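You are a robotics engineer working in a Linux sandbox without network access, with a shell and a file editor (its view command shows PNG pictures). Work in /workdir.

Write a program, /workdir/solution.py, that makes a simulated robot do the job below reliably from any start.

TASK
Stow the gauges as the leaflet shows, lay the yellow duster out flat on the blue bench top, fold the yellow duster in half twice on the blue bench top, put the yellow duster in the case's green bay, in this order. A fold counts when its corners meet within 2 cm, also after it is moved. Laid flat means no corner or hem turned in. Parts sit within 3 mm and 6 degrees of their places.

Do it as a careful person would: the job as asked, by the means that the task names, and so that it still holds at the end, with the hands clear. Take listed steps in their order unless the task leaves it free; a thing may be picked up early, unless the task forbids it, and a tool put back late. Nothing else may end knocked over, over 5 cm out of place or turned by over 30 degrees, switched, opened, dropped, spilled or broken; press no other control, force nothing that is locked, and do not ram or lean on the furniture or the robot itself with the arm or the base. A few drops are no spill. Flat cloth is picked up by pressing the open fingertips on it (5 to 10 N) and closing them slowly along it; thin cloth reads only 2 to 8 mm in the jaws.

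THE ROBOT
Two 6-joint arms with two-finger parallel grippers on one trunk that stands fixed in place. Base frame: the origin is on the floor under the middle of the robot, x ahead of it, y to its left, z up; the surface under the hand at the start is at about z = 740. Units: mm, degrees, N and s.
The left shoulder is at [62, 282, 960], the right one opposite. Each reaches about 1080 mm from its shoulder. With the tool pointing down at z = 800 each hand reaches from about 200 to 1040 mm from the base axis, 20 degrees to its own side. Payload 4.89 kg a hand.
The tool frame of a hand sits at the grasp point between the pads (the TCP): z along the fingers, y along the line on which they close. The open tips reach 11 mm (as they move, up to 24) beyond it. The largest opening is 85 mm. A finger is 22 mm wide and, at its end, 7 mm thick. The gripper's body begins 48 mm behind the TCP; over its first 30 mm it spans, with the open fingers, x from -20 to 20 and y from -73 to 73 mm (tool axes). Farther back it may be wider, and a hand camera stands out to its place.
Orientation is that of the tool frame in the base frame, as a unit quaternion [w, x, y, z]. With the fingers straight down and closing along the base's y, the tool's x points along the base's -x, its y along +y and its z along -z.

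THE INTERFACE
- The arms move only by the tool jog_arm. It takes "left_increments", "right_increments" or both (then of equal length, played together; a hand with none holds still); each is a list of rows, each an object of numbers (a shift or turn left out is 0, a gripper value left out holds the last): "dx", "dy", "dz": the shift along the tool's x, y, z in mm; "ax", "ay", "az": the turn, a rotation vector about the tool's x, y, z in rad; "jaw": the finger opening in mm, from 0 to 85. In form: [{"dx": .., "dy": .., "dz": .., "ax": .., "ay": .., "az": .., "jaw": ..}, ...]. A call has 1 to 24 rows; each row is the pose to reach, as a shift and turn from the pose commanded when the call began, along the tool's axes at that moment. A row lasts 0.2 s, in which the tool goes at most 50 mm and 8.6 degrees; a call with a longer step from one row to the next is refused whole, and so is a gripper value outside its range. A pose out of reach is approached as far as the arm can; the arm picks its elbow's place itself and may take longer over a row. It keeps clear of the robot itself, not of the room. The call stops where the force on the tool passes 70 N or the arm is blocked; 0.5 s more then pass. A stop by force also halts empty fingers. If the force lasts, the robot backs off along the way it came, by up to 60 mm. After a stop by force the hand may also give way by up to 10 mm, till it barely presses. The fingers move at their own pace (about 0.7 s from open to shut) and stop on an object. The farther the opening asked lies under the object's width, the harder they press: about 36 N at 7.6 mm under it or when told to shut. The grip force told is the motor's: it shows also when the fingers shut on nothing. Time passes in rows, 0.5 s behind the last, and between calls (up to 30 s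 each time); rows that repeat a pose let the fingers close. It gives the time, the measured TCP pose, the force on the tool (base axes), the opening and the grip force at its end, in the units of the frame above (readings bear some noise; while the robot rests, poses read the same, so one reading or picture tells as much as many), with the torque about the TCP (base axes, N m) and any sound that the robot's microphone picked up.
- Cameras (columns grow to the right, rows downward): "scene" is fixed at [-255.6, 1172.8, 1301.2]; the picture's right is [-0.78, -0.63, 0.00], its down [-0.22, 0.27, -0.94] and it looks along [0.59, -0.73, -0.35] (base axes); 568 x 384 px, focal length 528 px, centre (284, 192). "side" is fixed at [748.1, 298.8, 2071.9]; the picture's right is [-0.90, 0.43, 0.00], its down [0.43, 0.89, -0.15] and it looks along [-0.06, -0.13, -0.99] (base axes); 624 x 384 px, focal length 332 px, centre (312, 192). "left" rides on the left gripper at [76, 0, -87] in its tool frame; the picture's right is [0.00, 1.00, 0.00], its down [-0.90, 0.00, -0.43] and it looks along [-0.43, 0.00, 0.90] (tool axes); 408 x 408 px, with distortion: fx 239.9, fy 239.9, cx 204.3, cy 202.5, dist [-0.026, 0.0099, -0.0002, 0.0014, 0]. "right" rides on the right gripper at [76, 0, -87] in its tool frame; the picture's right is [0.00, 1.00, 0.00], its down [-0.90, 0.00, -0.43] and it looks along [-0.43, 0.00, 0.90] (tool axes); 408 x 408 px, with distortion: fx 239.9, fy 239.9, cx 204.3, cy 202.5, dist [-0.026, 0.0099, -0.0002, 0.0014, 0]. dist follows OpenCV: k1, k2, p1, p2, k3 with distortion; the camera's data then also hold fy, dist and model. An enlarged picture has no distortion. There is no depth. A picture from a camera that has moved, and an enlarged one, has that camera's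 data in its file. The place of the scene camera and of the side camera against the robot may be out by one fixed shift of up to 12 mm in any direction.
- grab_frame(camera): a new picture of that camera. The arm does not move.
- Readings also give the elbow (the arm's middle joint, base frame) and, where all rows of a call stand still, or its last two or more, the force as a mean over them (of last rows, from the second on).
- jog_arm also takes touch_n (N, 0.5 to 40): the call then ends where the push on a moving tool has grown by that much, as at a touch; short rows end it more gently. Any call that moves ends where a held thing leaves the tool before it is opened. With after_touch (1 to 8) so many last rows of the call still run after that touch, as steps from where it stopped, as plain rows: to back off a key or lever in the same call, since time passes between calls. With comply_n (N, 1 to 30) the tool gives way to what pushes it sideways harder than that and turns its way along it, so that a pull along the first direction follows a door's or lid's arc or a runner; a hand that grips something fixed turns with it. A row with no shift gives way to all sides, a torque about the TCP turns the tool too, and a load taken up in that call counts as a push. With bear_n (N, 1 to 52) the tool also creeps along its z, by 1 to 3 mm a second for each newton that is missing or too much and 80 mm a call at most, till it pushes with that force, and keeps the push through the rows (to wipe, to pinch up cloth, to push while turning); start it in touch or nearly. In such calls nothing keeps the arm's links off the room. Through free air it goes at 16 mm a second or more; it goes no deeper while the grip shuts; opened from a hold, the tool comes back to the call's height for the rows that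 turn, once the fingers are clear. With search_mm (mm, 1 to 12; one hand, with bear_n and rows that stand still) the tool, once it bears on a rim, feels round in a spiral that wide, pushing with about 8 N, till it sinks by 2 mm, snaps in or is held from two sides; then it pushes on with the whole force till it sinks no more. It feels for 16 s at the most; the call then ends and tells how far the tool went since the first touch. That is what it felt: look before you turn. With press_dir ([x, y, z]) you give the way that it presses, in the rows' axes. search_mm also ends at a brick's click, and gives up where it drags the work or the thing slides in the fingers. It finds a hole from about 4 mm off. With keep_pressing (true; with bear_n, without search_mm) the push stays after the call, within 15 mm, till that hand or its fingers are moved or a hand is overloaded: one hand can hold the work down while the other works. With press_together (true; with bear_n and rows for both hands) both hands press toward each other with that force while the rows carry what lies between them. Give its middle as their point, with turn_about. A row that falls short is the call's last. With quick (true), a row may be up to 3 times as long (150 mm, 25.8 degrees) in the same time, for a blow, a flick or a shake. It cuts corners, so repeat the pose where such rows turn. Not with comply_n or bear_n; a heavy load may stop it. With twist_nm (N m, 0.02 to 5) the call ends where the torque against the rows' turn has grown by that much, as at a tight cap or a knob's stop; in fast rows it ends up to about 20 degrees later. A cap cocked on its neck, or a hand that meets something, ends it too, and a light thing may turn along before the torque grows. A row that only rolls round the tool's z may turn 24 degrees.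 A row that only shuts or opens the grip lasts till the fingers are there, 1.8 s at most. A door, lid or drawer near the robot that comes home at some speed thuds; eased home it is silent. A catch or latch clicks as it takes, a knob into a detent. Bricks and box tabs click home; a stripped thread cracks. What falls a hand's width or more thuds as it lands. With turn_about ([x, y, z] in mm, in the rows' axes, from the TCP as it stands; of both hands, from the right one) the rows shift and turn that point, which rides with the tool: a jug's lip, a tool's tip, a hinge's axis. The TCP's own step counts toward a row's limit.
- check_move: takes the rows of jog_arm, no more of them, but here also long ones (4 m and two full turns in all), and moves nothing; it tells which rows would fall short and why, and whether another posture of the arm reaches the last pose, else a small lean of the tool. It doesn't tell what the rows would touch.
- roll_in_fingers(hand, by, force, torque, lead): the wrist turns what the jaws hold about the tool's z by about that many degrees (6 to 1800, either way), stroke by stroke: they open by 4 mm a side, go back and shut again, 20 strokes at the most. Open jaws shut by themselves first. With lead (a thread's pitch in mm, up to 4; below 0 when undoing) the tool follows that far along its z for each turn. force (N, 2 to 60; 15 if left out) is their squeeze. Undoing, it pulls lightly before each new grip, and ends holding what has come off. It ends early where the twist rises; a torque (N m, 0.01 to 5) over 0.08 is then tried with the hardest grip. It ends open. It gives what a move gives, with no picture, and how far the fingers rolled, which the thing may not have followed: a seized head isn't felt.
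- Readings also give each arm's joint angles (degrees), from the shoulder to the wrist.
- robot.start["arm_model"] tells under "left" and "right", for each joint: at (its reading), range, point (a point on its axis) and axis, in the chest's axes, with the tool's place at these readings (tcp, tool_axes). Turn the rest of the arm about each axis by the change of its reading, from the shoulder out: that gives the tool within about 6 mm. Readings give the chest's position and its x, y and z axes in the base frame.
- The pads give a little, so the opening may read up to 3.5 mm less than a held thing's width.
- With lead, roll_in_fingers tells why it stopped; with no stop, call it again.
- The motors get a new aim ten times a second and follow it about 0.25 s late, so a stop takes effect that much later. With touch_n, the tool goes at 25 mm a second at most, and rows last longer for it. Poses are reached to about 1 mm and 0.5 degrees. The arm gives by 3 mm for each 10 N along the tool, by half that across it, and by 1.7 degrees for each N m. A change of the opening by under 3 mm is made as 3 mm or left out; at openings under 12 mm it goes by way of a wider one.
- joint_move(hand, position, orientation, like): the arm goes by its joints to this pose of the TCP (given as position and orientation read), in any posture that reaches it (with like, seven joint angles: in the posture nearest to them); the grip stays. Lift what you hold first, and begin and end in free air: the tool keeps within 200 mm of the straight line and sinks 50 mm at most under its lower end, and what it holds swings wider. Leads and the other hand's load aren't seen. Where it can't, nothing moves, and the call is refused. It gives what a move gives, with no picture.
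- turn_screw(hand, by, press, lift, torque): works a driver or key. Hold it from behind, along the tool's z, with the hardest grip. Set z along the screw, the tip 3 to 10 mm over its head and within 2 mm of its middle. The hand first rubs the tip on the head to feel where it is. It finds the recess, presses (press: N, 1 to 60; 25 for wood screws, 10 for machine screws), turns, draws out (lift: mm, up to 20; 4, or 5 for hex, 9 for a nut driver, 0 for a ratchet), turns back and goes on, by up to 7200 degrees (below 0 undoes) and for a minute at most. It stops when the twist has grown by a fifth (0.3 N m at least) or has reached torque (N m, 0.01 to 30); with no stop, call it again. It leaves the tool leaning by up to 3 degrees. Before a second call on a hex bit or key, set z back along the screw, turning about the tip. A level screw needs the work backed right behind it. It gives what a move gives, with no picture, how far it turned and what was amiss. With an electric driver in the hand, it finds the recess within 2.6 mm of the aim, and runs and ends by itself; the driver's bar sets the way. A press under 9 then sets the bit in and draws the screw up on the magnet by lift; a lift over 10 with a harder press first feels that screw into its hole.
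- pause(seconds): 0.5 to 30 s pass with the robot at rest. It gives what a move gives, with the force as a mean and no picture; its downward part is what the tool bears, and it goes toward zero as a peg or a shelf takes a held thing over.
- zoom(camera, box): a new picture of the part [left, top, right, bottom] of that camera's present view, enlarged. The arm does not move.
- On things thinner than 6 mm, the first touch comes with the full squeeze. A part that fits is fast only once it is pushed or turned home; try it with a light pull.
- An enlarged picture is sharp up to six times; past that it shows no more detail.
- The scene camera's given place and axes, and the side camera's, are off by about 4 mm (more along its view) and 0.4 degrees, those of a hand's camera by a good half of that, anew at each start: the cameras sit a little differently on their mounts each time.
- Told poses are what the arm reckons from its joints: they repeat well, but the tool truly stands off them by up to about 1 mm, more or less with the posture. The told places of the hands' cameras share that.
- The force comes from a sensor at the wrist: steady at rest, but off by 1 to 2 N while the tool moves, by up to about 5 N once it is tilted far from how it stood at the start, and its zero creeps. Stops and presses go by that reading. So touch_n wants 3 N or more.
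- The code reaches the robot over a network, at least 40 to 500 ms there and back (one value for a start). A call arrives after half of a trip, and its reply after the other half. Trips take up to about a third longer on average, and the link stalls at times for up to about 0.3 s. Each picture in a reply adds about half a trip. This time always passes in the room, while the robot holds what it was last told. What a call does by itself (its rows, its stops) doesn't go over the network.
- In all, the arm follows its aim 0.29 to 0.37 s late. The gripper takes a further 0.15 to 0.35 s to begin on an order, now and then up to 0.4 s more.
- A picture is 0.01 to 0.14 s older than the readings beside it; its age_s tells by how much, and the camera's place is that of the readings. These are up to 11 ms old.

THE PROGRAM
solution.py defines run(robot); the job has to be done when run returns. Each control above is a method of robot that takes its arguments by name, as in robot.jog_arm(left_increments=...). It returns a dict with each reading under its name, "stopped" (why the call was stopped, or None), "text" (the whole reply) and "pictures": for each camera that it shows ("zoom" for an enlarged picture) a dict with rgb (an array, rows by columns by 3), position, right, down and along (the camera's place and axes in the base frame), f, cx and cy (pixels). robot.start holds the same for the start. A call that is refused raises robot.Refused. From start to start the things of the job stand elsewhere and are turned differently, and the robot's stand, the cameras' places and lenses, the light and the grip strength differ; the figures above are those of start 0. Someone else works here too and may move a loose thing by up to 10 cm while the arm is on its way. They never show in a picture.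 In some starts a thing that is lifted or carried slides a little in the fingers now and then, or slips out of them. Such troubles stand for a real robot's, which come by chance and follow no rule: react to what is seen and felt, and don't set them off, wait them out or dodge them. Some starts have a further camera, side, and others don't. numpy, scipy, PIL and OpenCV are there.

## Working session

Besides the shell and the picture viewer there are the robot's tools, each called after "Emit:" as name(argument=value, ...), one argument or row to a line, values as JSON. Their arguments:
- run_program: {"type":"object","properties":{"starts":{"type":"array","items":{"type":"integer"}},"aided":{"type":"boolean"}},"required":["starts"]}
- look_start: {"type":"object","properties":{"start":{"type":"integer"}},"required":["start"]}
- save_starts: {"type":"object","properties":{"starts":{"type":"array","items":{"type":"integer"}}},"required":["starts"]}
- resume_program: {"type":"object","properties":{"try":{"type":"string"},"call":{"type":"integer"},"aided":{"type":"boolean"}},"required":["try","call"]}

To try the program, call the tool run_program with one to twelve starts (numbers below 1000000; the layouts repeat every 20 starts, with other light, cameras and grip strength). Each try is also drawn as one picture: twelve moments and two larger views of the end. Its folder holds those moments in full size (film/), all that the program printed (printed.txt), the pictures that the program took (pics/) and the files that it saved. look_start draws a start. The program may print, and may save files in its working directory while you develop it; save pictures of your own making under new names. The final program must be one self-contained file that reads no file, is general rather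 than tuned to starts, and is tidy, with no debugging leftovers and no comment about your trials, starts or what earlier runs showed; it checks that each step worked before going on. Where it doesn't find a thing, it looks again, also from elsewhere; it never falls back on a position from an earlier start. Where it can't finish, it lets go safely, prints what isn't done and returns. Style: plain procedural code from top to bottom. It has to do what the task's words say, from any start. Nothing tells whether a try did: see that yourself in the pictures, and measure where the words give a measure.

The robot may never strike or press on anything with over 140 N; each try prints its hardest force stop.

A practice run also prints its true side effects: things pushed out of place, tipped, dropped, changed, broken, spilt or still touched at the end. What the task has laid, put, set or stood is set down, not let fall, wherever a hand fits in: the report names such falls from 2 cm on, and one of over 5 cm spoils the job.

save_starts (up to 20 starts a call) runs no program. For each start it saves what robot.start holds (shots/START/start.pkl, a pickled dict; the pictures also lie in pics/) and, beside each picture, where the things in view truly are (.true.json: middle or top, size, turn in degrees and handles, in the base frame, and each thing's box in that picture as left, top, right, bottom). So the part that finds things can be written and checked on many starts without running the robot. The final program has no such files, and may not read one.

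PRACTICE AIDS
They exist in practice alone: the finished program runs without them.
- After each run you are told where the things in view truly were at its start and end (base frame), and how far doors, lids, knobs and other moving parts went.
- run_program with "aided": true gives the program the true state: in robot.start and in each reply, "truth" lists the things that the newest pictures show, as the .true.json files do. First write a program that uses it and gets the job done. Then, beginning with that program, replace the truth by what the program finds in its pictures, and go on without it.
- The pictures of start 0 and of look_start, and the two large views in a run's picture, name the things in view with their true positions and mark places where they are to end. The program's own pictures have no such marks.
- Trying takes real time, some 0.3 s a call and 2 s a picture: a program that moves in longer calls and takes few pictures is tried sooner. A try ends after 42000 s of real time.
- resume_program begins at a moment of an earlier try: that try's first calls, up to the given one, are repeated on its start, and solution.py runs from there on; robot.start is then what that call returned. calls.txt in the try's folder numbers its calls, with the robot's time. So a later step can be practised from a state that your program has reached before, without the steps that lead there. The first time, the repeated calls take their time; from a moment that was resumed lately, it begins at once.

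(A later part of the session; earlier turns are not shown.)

View /workdir/v/a.png

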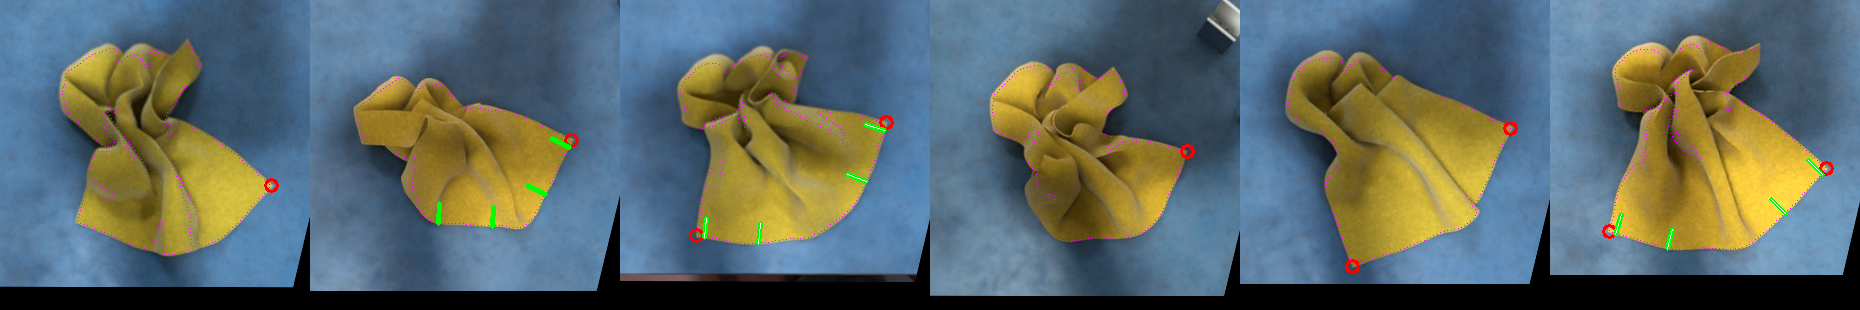

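```bash
cd /workdir && wc -l src/*.py dev/*.py && cat src/10_base.py
```

```text
  200 src/10_base.py
  110 src/20_fit.py
   83 src/30_things.py
  209 src/40_survey.py
  326 src/50_gauges.py
  107 src/60_outline.py
   16 dev/c1.py
  140 dev/c_lib.py
   31 dev/collect.py
   60 dev/dbg.py
   10 dev/heaps.py
   32 dev/lib0.py
   23 dev/mont.py
    5 dev/r_g.py
   17 dev/sheet.py
   15 dev/t1.py
   11 dev/t2.py
   47 dev/t3.py
   35 dev/t4.py
   22 dev/t5.py
   25 dev/t6.py
    7 dev/t7.py
   14 dev/t8.py
   23 dev/util.py
 1568 total
"""Stows the gauges in their case, spreads and folds the duster, and lays it in the case's bay."""
from types import SimpleNamespace

import cv2
import numpy as np
from scipy import ndimage
from scipy.optimize import least_squares
from scipy.spatial.transform import Rotation

BENCH = 740.0
HANDS = ("left", "right")
ARM_BASE = {"left": np.array([60.0, 420.0]), "right": np.array([60.0, -420.0])}
CAMERA_AT = np.array([76.0, 0.0, -87.0])
CAMERA_AXES = np.array([[0.0, 1.0, 0.0], [-0.9035, 0.0, -0.4286], [-0.4286, 0.0, 0.9035]])
UP = np.array([0.0, 0.0, 1.0])


class Stuck(Exception):
    """A step of the job cannot be finished."""


# ---------------------------------------------------------------- geometry

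def spin(axis, degrees):
    return Rotation.from_rotvec(np.radians(degrees) * np.asarray(axis, float)).as_matrix()


def downward(yaw=0.0, pitch=0.0, roll=0.0):
    """Tool axes with the fingers down; positive pitch swings the tips toward the camera's side."""
    return spin(UP, yaw) @ spin([0, 1, 0], pitch) @ spin([1, 0, 0], roll) @ np.diag([-1.0, 1.0, -1.0])


def heading(degrees):
    return np.array([np.cos(np.radians(degrees)), np.sin(np.radians(degrees))])


def bearing(vector):
    return float(np.degrees(np.arctan2(vector[1], vector[0])))


def wrap(degrees, period=360.0):
    return (degrees + period / 2) % period - period / 2


def at_height(xy, z):
    return np.array([xy[0], xy[1], z], float)


def length(vector):
    return float(np.linalg.norm(vector))


def unit(vector):
    return np.asarray(vector, float) / max(length(vector), 1e-9)


def tip_reach(opening):
    """How far the fingertips stand beyond the TCP at this opening."""
    return np.sqrt(57.0 ** 2 - (opening / 2 - 6.0) ** 2) - 32.8


# ---------------------------------------------------------------- moving

def position(rig, hand):
    return np.array(rig.reading[hand + "_position"], float)


def axes(rig, hand):
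    w, x, y, z = rig.reading[hand + "_orientation"]
    return Rotation.from_quat([x, y, z, w]).as_matrix()


def opening(rig, hand):
    return rig.reading[hand + "_grip_width"]


def jog(rig, poses, **options):
    """Plays up to 24 poses (place, axes, jaw or None) a hand; tells why the call stopped, if it did."""
    arguments = {}
    for hand, series in poses.items():
        origin, frame = position(rig, hand), axes(rig, hand)
        rows = []
        for place, turn, jaw in series:
            values = np.r_[frame.T @ (place - origin), Rotation.from_matrix(frame.T @ turn).as_rotvec()]
            row = dict(zip(("dx", "dy", "dz", "ax", "ay", "az"), map(float, values)))
            if jaw is not None:
                row["jaw"] = float(np.clip(jaw, 0, 85))
            rows.append(row)
        arguments[hand + "_increments"] = rows
    rig.reading = rig.robot.jog_arm(**arguments, **options)
    return rig.reading["stopped"]


def follow(rig, routes, step=42.0, **options):
    """Leads the hands together through equally many waypoints (place, axes, jaw or None)."""
    poses = {hand: [] for hand in routes}
    last = {hand: (position(rig, hand), axes(rig, hand)) for hand in routes}
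    for waypoints in zip(*routes.values()):
        legs = {hand: (place - last[hand][0], Rotation.from_matrix(last[hand][1].T @ turn).as_rotvec())
                for hand, (place, turn, _) in zip(routes, waypoints)}
        count = max(int(np.ceil(max(length(shift) / step, np.degrees(length(twist)) / 7.5, 1)))
                    for shift, twist in legs.values())
        for hand, (place, turn, jaw) in zip(routes, waypoints):
            shift, twist = legs[hand]
            for share in np.arange(1, count + 1) / count:
                poses[hand].append((last[hand][0] + share * shift,
                                    last[hand][1] @ Rotation.from_rotvec(share * twist).as_matrix(), jaw))
            last[hand] = (place, turn)
    total = len(next(iter(poses.values())))
    for first in range(0, total, 24):
        stopped = jog(rig, {hand: series[first:first + 24] for hand, series in poses.items()}, **options)
        if stopped:
            return stopped
    return None


def move(rig, hand, place, turn=None, jaw=None, step=42.0, **options):
    turn = axes(rig, hand) if turn is None else turn
    return follow(rig, {hand: [(np.asarray(place, float), turn, jaw)]}, step, **options)


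def set_jaws(rig, hands, jaw):
    return jog(rig, {hand: [(position(rig, hand), axes(rig, hand), jaw)] for hand in hands})


def settle(rig, hand, place, turn):
    """Brings the hand to the pose as closely as it will go."""
    for _ in range(3):
        twist = np.degrees(Rotation.from_matrix(axes(rig, hand).T @ turn).magnitude())
        if length(position(rig, hand) - place) < 0.4 and twist < 0.3:
            break
        jog(rig, {hand: [(place, turn, None)] * 2})


def lift(rig, hands, z):
    """Takes those of the hands that are lower straight up to z."""
    routes = {hand: [(at_height(position(rig, hand), z), axes(rig, hand), None)]
              for hand in hands if position(rig, hand)[2] < z - 8}
    if routes:
        follow(rig, routes)


def other(hand):
    return HANDS[hand == "left"]


def park(rig, hand):
    """Takes a hand up and back to its own side."""
    place = np.array([470.0, 1.1 * ARM_BASE[hand][1], 1040.0])
    if length(position(rig, hand) - place) > 15:
        above = at_height(position(rig, hand), max(position(rig, hand)[2], 960.0))
        follow(rig, {hand: [(above, axes(rig, hand), None), (place, downward(), None)]})


def stretch(hand, place, turn):
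    """How far the arm has to reach for the pose, as a share of its length."""
    wrist = place - 242.0 * turn[:, 2]
    radial = np.sqrt(max(length(wrist[:2] - ARM_BASE[hand]) ** 2 - 133.0 ** 2, 0.0))
    return float(np.hypot(radial - 100.0, wrist[2] - 960.0) / 817.0)


# ---------------------------------------------------------------- pictures

def corrected(picture, fix):
    """The picture with its camera shifted and turned by fix, given in the camera's own axes."""
    frame = np.array([picture["right"], picture["down"], picture["along"]], float).T
    right, down, along = (frame @ Rotation.from_rotvec(np.radians(fix[3:])).as_matrix()).T
    return dict(picture, position=np.asarray(picture["position"]) + frame @ fix[:3],
                right=right, down=down, along=along)


def project(picture, points):
    rays = np.asarray(points, float) - picture["position"]
    depth = np.maximum(rays @ picture["along"], 1.0)
    x, y = rays @ picture["right"] / depth, rays @ picture["down"] / depth
    if picture.get("dist") is not None:
        k1, k2, p1, p2, k3 = picture["dist"]
        r2 = np.minimum(x * x + y * y, 3.0)
        scale = 1 + k1 * r2 + k2 * r2 ** 2 + k3 * r2 ** 3
        x, y = (x * scale + 2 * p1 * x * y + p2 * (r2 + 2 * x * x),
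                y * scale + p1 * (r2 + 2 * y * y) + 2 * p2 * x * y)
    return np.stack([picture["cx"] + picture["f"] * x, picture["cy"] + picture.get("fy", picture["f"]) * y], -1) - 0.5


def take_frame(rig, hand):
    return corrected(rig.robot.grab_frame(camera=hand)["pictures"][hand], rig.camera_fix[hand])


def take_closeup(rig, hand, point, radius):
    """An enlarged picture of what lies within radius of the point."""
    lens = rig.lenses[hand]
    size = lens["rgb"].shape[0]
    x, y, depth = CAMERA_AXES @ (axes(rig, hand).T @ (point - position(rig, hand)) - CAMERA_AT)
    half = int(np.clip(lens["f"] * radius / depth, size / 12, size / 2))
    u = int(np.clip(lens["cx"] + lens["f"] * x / depth, half, size - half))
    v = int(np.clip(lens["cy"] + lens["f"] * y / depth, half, size - half))
    reply = rig.robot.zoom(camera=hand, box=[u - half, v - half, u + half, v + half])
    return corrected(reply["pictures"]["zoom"], rig.camera_fix[hand])
```

```bash
cd /workdir && cat src/40_survey.py src/60_outline.py
```

```text
# ---------------------------------------------------------------- views from above

def make_grid(low, high, cell):
    """A raster over the bench; its rows run along x, its columns along y."""
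    xs, ys = (np.arange(a, b, cell) for a, b in zip(low, high))
    return SimpleNamespace(low=np.array(low, float), cell=cell, xy=np.stack(np.meshgrid(xs, ys, indexing="ij"), -1))


def cell_of(grid, xy):
    return (np.asarray(xy, float) - grid.low) / grid.cell


def read_grid(grid, values, xy):
    cells = np.round(cell_of(grid, xy)).astype(int)
    return values[np.clip(cells[..., 0], 0, values.shape[0] - 1), np.clip(cells[..., 1], 0, values.shape[1] - 1)]


def polygon_mask(grid, corners):
    mask = np.zeros(grid.xy.shape[:2], np.uint8)
    cv2.fillConvexPoly(mask, cv2.convexHull(np.round(cell_of(grid, corners)[:, ::-1]).astype(np.int32)), 1)
    return mask > 0


def distance_to(grid, mask):
    return np.minimum(cv2.distanceTransform((~mask).astype(np.uint8), cv2.DIST_L2, 5), 1e4) * grid.cell


def largest(mask):
    labels, count = ndimage.label(mask)
    return labels == 1 + np.bincount(labels[mask] - 1).argmax() if count else mask


def fit_rectangle(points):
    """Middle, sides and the bearing of the first side of the smallest rectangle round the points."""
    middle, sides, angle = cv2.minAreaRect(points.astype(np.float32))
    return np.array(middle), np.array(sides), angle


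def from_above(picture, grid, z):
    """The picture laid on the plane at height z, and where that is not hidden by the open hand."""
    points = np.dstack([grid.xy, np.full(grid.xy.shape[:2], z)])
    pixels = project(picture, points).astype(np.float32)
    rays = points - picture["position"]
    depth = np.maximum(rays @ picture["along"], 1.0)
    x, y = rays @ picture["right"] / depth, rays @ picture["down"] / depth
    seen = (pixels.min(2) > 1) & (pixels[..., 0] < picture["rgb"].shape[1] - 2) \
        & (pixels[..., 1] < picture["rgb"].shape[0] - 2) & (np.hypot(x, y) < 1.3) \
        & ((y < 0.11) | ((np.abs(x) < 0.28) & (y < 0.6)))
    return cv2.remap(picture["rgb"], pixels, None, cv2.INTER_LINEAR), seen


def tints(image):
    """How much bluer than red, and how much greener than red, each pixel is."""
    red, green, blue = np.moveaxis(np.log(cv2.GaussianBlur(image, (0, 0), 0.7).astype(np.float32) + 12.0), 2, 0)
    return blue - red, green - red


def is_yellow(image):
    blueness, greenness = tints(image)
    return (greenness - blueness > 0.55) & (greenness > -0.3) & (blueness < -0.5)


def is_green(image):
    blueness, greenness = tints(image)
    return (greenness > 0.2) & (greenness - blueness > 0.05)


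def is_blue(image, seen):
    blueness, greenness = tints(image)
    bluish = seen & (blueness > 0.1) & (blueness - greenness > 0.02) & (greenness > 0.03)
    if not bluish.any():
        return bluish
    return bluish & (blueness > 0.33 * np.median(blueness[bluish])) \
        & (image[..., 2] > 0.3 * np.median(image[..., 2][bluish]))


def map_bench(rig, pictures):
    """Notes where the bench top is, where it is bare, and where the leaflet stands on it."""
    grid = rig.grid
    blue, sightings, yellow = (np.zeros(grid.xy.shape[:2]) for _ in range(3))
    for picture in pictures:
        image, seen = from_above(picture, grid, BENCH)
        blue += is_blue(image, seen)
        yellow += is_yellow(image) & seen
        sightings += seen
    bare = largest(ndimage.binary_opening(blue > 0.4 * np.maximum(sightings, 1), iterations=10))
    if bare.sum() * grid.cell ** 2 < 2e5:
        return False
    rig.bench = polygon_mask(grid, grid.xy[bare & ~ndimage.binary_erosion(bare)])
    rig.duster_area = ndimage.binary_opening(yellow > 0.4 * np.maximum(sightings, 1), iterations=3)
    rig.covered = rig.bench & ~ndimage.binary_opening(blue > 0, iterations=2) & (yellow == 0) & (sightings > 0)
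    return True


def spot_case(rig, pictures):
    """The case's rough pose (x, y, yaw), from its green bay and the wood round it, or None."""
    grid = rig.grid
    green, wood, sightings = (np.zeros(grid.xy.shape[:2]) for _ in range(3))
    for picture in pictures:
        image, seen = from_above(picture, grid, BENCH + DECK)
        blueness, _ = tints(image)
        green += is_green(image) & seen
        wood += (blueness < -0.2) & ~is_yellow(image) & seen
        sightings += seen
    bay = largest(ndimage.binary_opening((green > 0.5 * sightings) & rig.bench, iterations=6))
    if bay.sum() * grid.cell ** 2 < 15000:
        return None
    middle, _, angle = fit_rectangle(grid.xy[bay])
    probes = np.stack(np.meshgrid(np.arange(110.0, 220.0, 10.0), np.arange(-80.0, 81.0, 10.0)), -1).reshape(-1, 2)
    yaw = max((angle + 90.0 * k for k in range(4)), key=lambda turn: read_grid(
        grid, wood > 0.5 * sightings, middle + probes @ spin(UP, turn)[:2, :2].T).mean())
    return np.r_[middle - BAY_MIDDLE[0] * heading(yaw), wrap(yaw)]


def spot_gauges(rig, picture, grid):
    """Small things on the bench that are less blue than their surroundings."""
    z = BENCH + 25.0
    image, seen = from_above(picture, grid, z)
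    eye = picture["position"]
    box = np.array([at_height(corner, top) for corner in case_corners(rig, 3.0) for top in (BENCH, BENCH + 31)])
    case = polygon_mask(grid, eye[:2] + (box[:, :2] - eye[:2]) * ((eye[2] - z) / (eye[2] - box[:, 2:])))
    beneath = eye[:2] + (grid.xy - eye[:2]) * (eye[2] - BENCH) / (eye[2] - z)
    duster = distance_to(grid, distance_to(grid, ndimage.binary_opening(is_yellow(image), iterations=3)) > 30) > 24
    usable = seen & ~case & ~duster & read_grid(rig.grid, rig.open_bench, beneath)
    if not usable.any():
        return []
    blueness, greenness = tints(image)
    filled = np.where(usable, blueness, np.median(blueness[usable]))
    usual = cv2.medianBlur(np.clip(filled * 160, 0, 255).astype(np.uint8), int(45 / grid.cell) * 2 + 1) / 160.0
    odd = usable & (blueness < 0.55 * usual - 0.03)
    odd = ndimage.binary_fill_holes(ndimage.binary_closing(odd, iterations=int(round(3 / grid.cell))))
    labels, count = ndimage.label(ndimage.binary_opening(odd, iterations=int(round(3 / grid.cell))))
    border = distance_to(grid, ~seen) < 3 * grid.cell
    spots = []
    for label in range(1, count + 1):
        blob = labels == label
        area = blob.sum() * grid.cell ** 2
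        if 110 < area < 4500 and np.ptp(grid.xy[blob], axis=0).max() < 95 and not (blob & border).any():
            red = blob & (greenness < -0.6)
            is_red = red.sum() * grid.cell ** 2 > 70
            middle = grid.xy[red if is_red else blob].mean(0)
            height = BENCH + (38.0 if is_red else 16.0 if area > 800 else 30.0)
            middle = eye[:2] + (middle - eye[:2]) * (eye[2] - height) / (eye[2] - z)
            spots.append(SimpleNamespace(xy=middle, red=is_red, name=None, yaw=0.0, misses=0,
                                         slant=length(middle - eye[:2]) / (eye[2] - z)))
    return spots


def merge_spots(spots):
    """One spot for each thing: the one seen most nearly from above."""
    kept = []
    for spot in sorted(spots, key=lambda spot: spot.slant):
        twins = [other for other in kept if length(spot.xy - other.xy) < 27]
        if twins:
            twins[0].red |= spot.red
        else:
            kept.append(spot)
    return kept


def read_survey(rig, pictures):
    """Finds the bench, the case, the leaflet and the loose things in the pictures; tells whether it did."""
    if not map_bench(rig, pictures):
        return False
    rig.case = spot_case(rig, pictures)
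    if rig.case is None:
        return False
    beside_case = rig.covered & ~polygon_mask(rig.grid, case_corners(rig, 15.0))
    rig.leaflet = largest(ndimage.binary_opening(beside_case, iterations=16))
    if rig.leaflet.any():
        rig.leaflet = polygon_mask(rig.grid, rig.grid.xy[beside_case & (distance_to(rig.grid, rig.leaflet) < 12)])
    rig.leaflet_gap = distance_to(rig.grid, rig.leaflet) - distance_to(rig.grid, ~rig.leaflet)
    rig.open_bench = (distance_to(rig.grid, ~rig.bench) > 6) & (rig.leaflet_gap > 4)
    grid = make_grid((280.0, -680.0), (1100.0, 680.0), 1.5)
    rig.loose = merge_spots([spot for picture in pictures for spot in spot_gauges(rig, picture, grid)])
    return True


def survey(rig, shift=0.0):
    """Looks the bench over with both hands' cameras; shift moves the points of view."""
    lift(rig, HANDS, 1040.0)
    pictures = []
    for x, pitch, sides in ((470, 10, (450, -130)), (745, -3, (450, -130)), (745, -3, (130, -430)), (470, 10, (130, -430))):
        turn = downward(0.0, pitch)
        follow(rig, {hand: [(np.array([x - abs(shift) / 2, y + shift, 1160.0]) - turn @ CAMERA_AT, turn, 85.0)]
                     for hand, y in zip(HANDS, sides)})
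        pictures += [take_frame(rig, hand) for hand in HANDS]
    return read_survey(rig, pictures)


def identify(picture, spot):
    """Fits the gauges' outlines round the spot; gives the name and pose of the one that fits, or None."""
    field = edge_field(picture, 1.3)
    best = (0.0, None, None)
    for name, kind in GAUGES.items():
        if (kind.shape == "plug") != spot.red:
            continue
        turns = kind.shape == "vee"
        _, pose = search(picture, field, lambda pose: standing_outline(picture, name, pose), spot.xy, 14.0,
                         1.0 if turns else 0.5, np.arange(0.0, 180.0, 4.0) if turns else [0.0])
        outline = gauge_outline(name, bearing(picture["position"][:2] - pose[:2]) - pose[2])
        pose, _ = refine([picture], lambda x: [(picture, placed(outline, x * [1, 1, turns]))], pose, (3.0, 1.5))
        score = match(picture, field, placed(outline, pose))[0]
        if score > best[0]:
            best = (score, name, pose)
    note("identify", spot.xy, best)
    return best[1:] if best[0] > 0.62 else None


# ---------------------------------------------------------------- the duster's outline

SIDE = 285.0


def left_of(direction):
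    return np.array([-direction[1], direction[0]])


def trace(grid, mask):
    """The mask's outline, anticlockwise, with a point every millimetre."""
    contours, _ = cv2.findContours(mask.astype(np.uint8), cv2.RETR_EXTERNAL, cv2.CHAIN_APPROX_NONE)
    columns, rows = max(contours, key=len)[:, 0].T
    points = ndimage.gaussian_filter1d(grid.xy[rows, columns], 1.2, axis=0, mode="wrap")
    if cv2.contourArea(points.astype(np.float32), True) < 0:
        points = points[::-1]
    points = np.vstack([points, points[:1]])
    way = np.r_[0.0, np.cumsum(np.linalg.norm(np.diff(points, axis=0), axis=1))]
    return np.stack([np.interp(np.arange(0.0, way[-1] - 0.5), way, points[:, k]) for k in (0, 1)], -1)


def stretch_of(outline, first, last):
    return outline[np.arange(first, last + 1) % len(outline)]


def bends(outline, reach):
    """By how many degrees the outline turns left at each of its points."""
    ahead, behind = np.roll(outline, -reach, 0) - outline, outline - np.roll(outline, reach, 0)
    return wrap(np.degrees(np.arctan2(ahead[:, 1], ahead[:, 0]) - np.arctan2(behind[:, 1], behind[:, 0])))


def straight_line(points):
    """A point on the line through the points, its direction, and how far the points stray from it."""
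    middle = points.mean(0)
    direction = np.linalg.svd(points - middle, full_matrices=False)[2][0]
    direction = direction * np.sign(direction @ (points[-1] - points[0]))
    return middle, direction, float(np.abs((points - middle) @ left_of(direction)).max())


def free_corners(outline):
    """The sharp right angles between straight hems, in their order along the outline."""
    bend = bends(outline, 10)
    corners = []
    for index in np.flatnonzero((bend > 55) & (bend == ndimage.maximum_filter1d(bend, 31, mode="wrap"))):
        before, incoming, stray_in = straight_line(stretch_of(outline, index - 45, index - 5))
        after, outgoing, stray_out = straight_line(stretch_of(outline, index + 5, index + 45))
        if abs(wrap(bearing(outgoing) - bearing(incoming)) - 90) < 20 and max(stray_in, stray_out) < 3.0:
            xy = before + incoming * ((after - before) @ left_of(outgoing)) / (incoming @ left_of(outgoing))
            if length(xy - outline[index]) < 5.0:
                corners.append(SimpleNamespace(index=int(index), xy=xy))
    return corners


def read_duster(picture, near):
    """The duster as the picture shows it from above, or None."""
    grid = make_grid(np.asarray(near) - 300.0, np.asarray(near) + 300.0, 1.0)
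    image, seen = from_above(picture, grid, BENCH + 3.0)
    mask = ndimage.binary_fill_holes(largest(ndimage.binary_opening(is_yellow(image) & seen)))
    if mask.sum() < 3000:
        return None
    outline = trace(grid, mask)
    whole = not (ndimage.binary_dilation(mask, iterations=4) & ~ndimage.binary_erosion(seen)).any()
    return SimpleNamespace(grid=grid, mask=mask, outline=outline, corners=free_corners(outline), whole=whole,
                           area=float(mask.sum()), middle=grid.xy[mask].mean(0))


def lies_flat(duster):
    corners = np.array([corner.xy for corner in duster.corners])
    return len(corners) == 4 and duster.area > 0.93 * SIDE ** 2 \
        and np.linalg.norm(corners - np.roll(corners, 1, 0), axis=1).min() > SIDE - 16


def hem_pinch(outline, index):
    """Where to pinch the hem round that point of the outline, along which line, and how far it is from straight."""
    points = stretch_of(outline, index - 32, index + 32)
    along = unit(points[-1] - points[0])
    middle = (points[0] + points[-1]) / 2
    return SimpleNamespace(xy=middle + 10.0 * left_of(along), along=along,
                           stray=float(np.abs((points - middle) @ left_of(along)).max()))


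def hem_holds(duster):
    """Pairs of pinches on one hem, in the outline's order, each pair with its worth; the best comes first."""
    outline, count = duster.outline, len(duster.outline)
    bend = bends(outline, 15)
    holds = []
    for corner in duster.corners:
        for way in (1, -1):
            gap = min((way * (next_one.index - corner.index) - 1) % count + 1 for next_one in duster.corners)
            ahead = bend[(corner.index + way * np.arange(25, 300)) % count]
            broken = np.flatnonzero((ahead < -35) | (ahead > 75))
            run = 25 + (broken[0] if len(broken) else len(ahead))
            if 190 < gap < min(run + 25, 305):
                reach, worth = gap - 37, 400.0 + gap
            else:
                options = [(step - 12 * hem_pinch(outline, corner.index + way * step).stray, step)
                           for step in range(150, min(run - 30, 205), 3)]
                if not options:
                    continue
                worth, reach = max(options)
            pinches = [hem_pinch(outline, corner.index + way * step) for step in (37, reach)][::way]
            if length(pinches[0].xy - pinches[1].xy) > 105:
                holds.append(SimpleNamespace(pinches=pinches, worth=worth, both_corners=worth > 400,
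                                             outward=bearing(pinches[1].xy - pinches[0].xy) - 90.0))
    return sorted(holds, key=lambda hold: -hold.worth)
```

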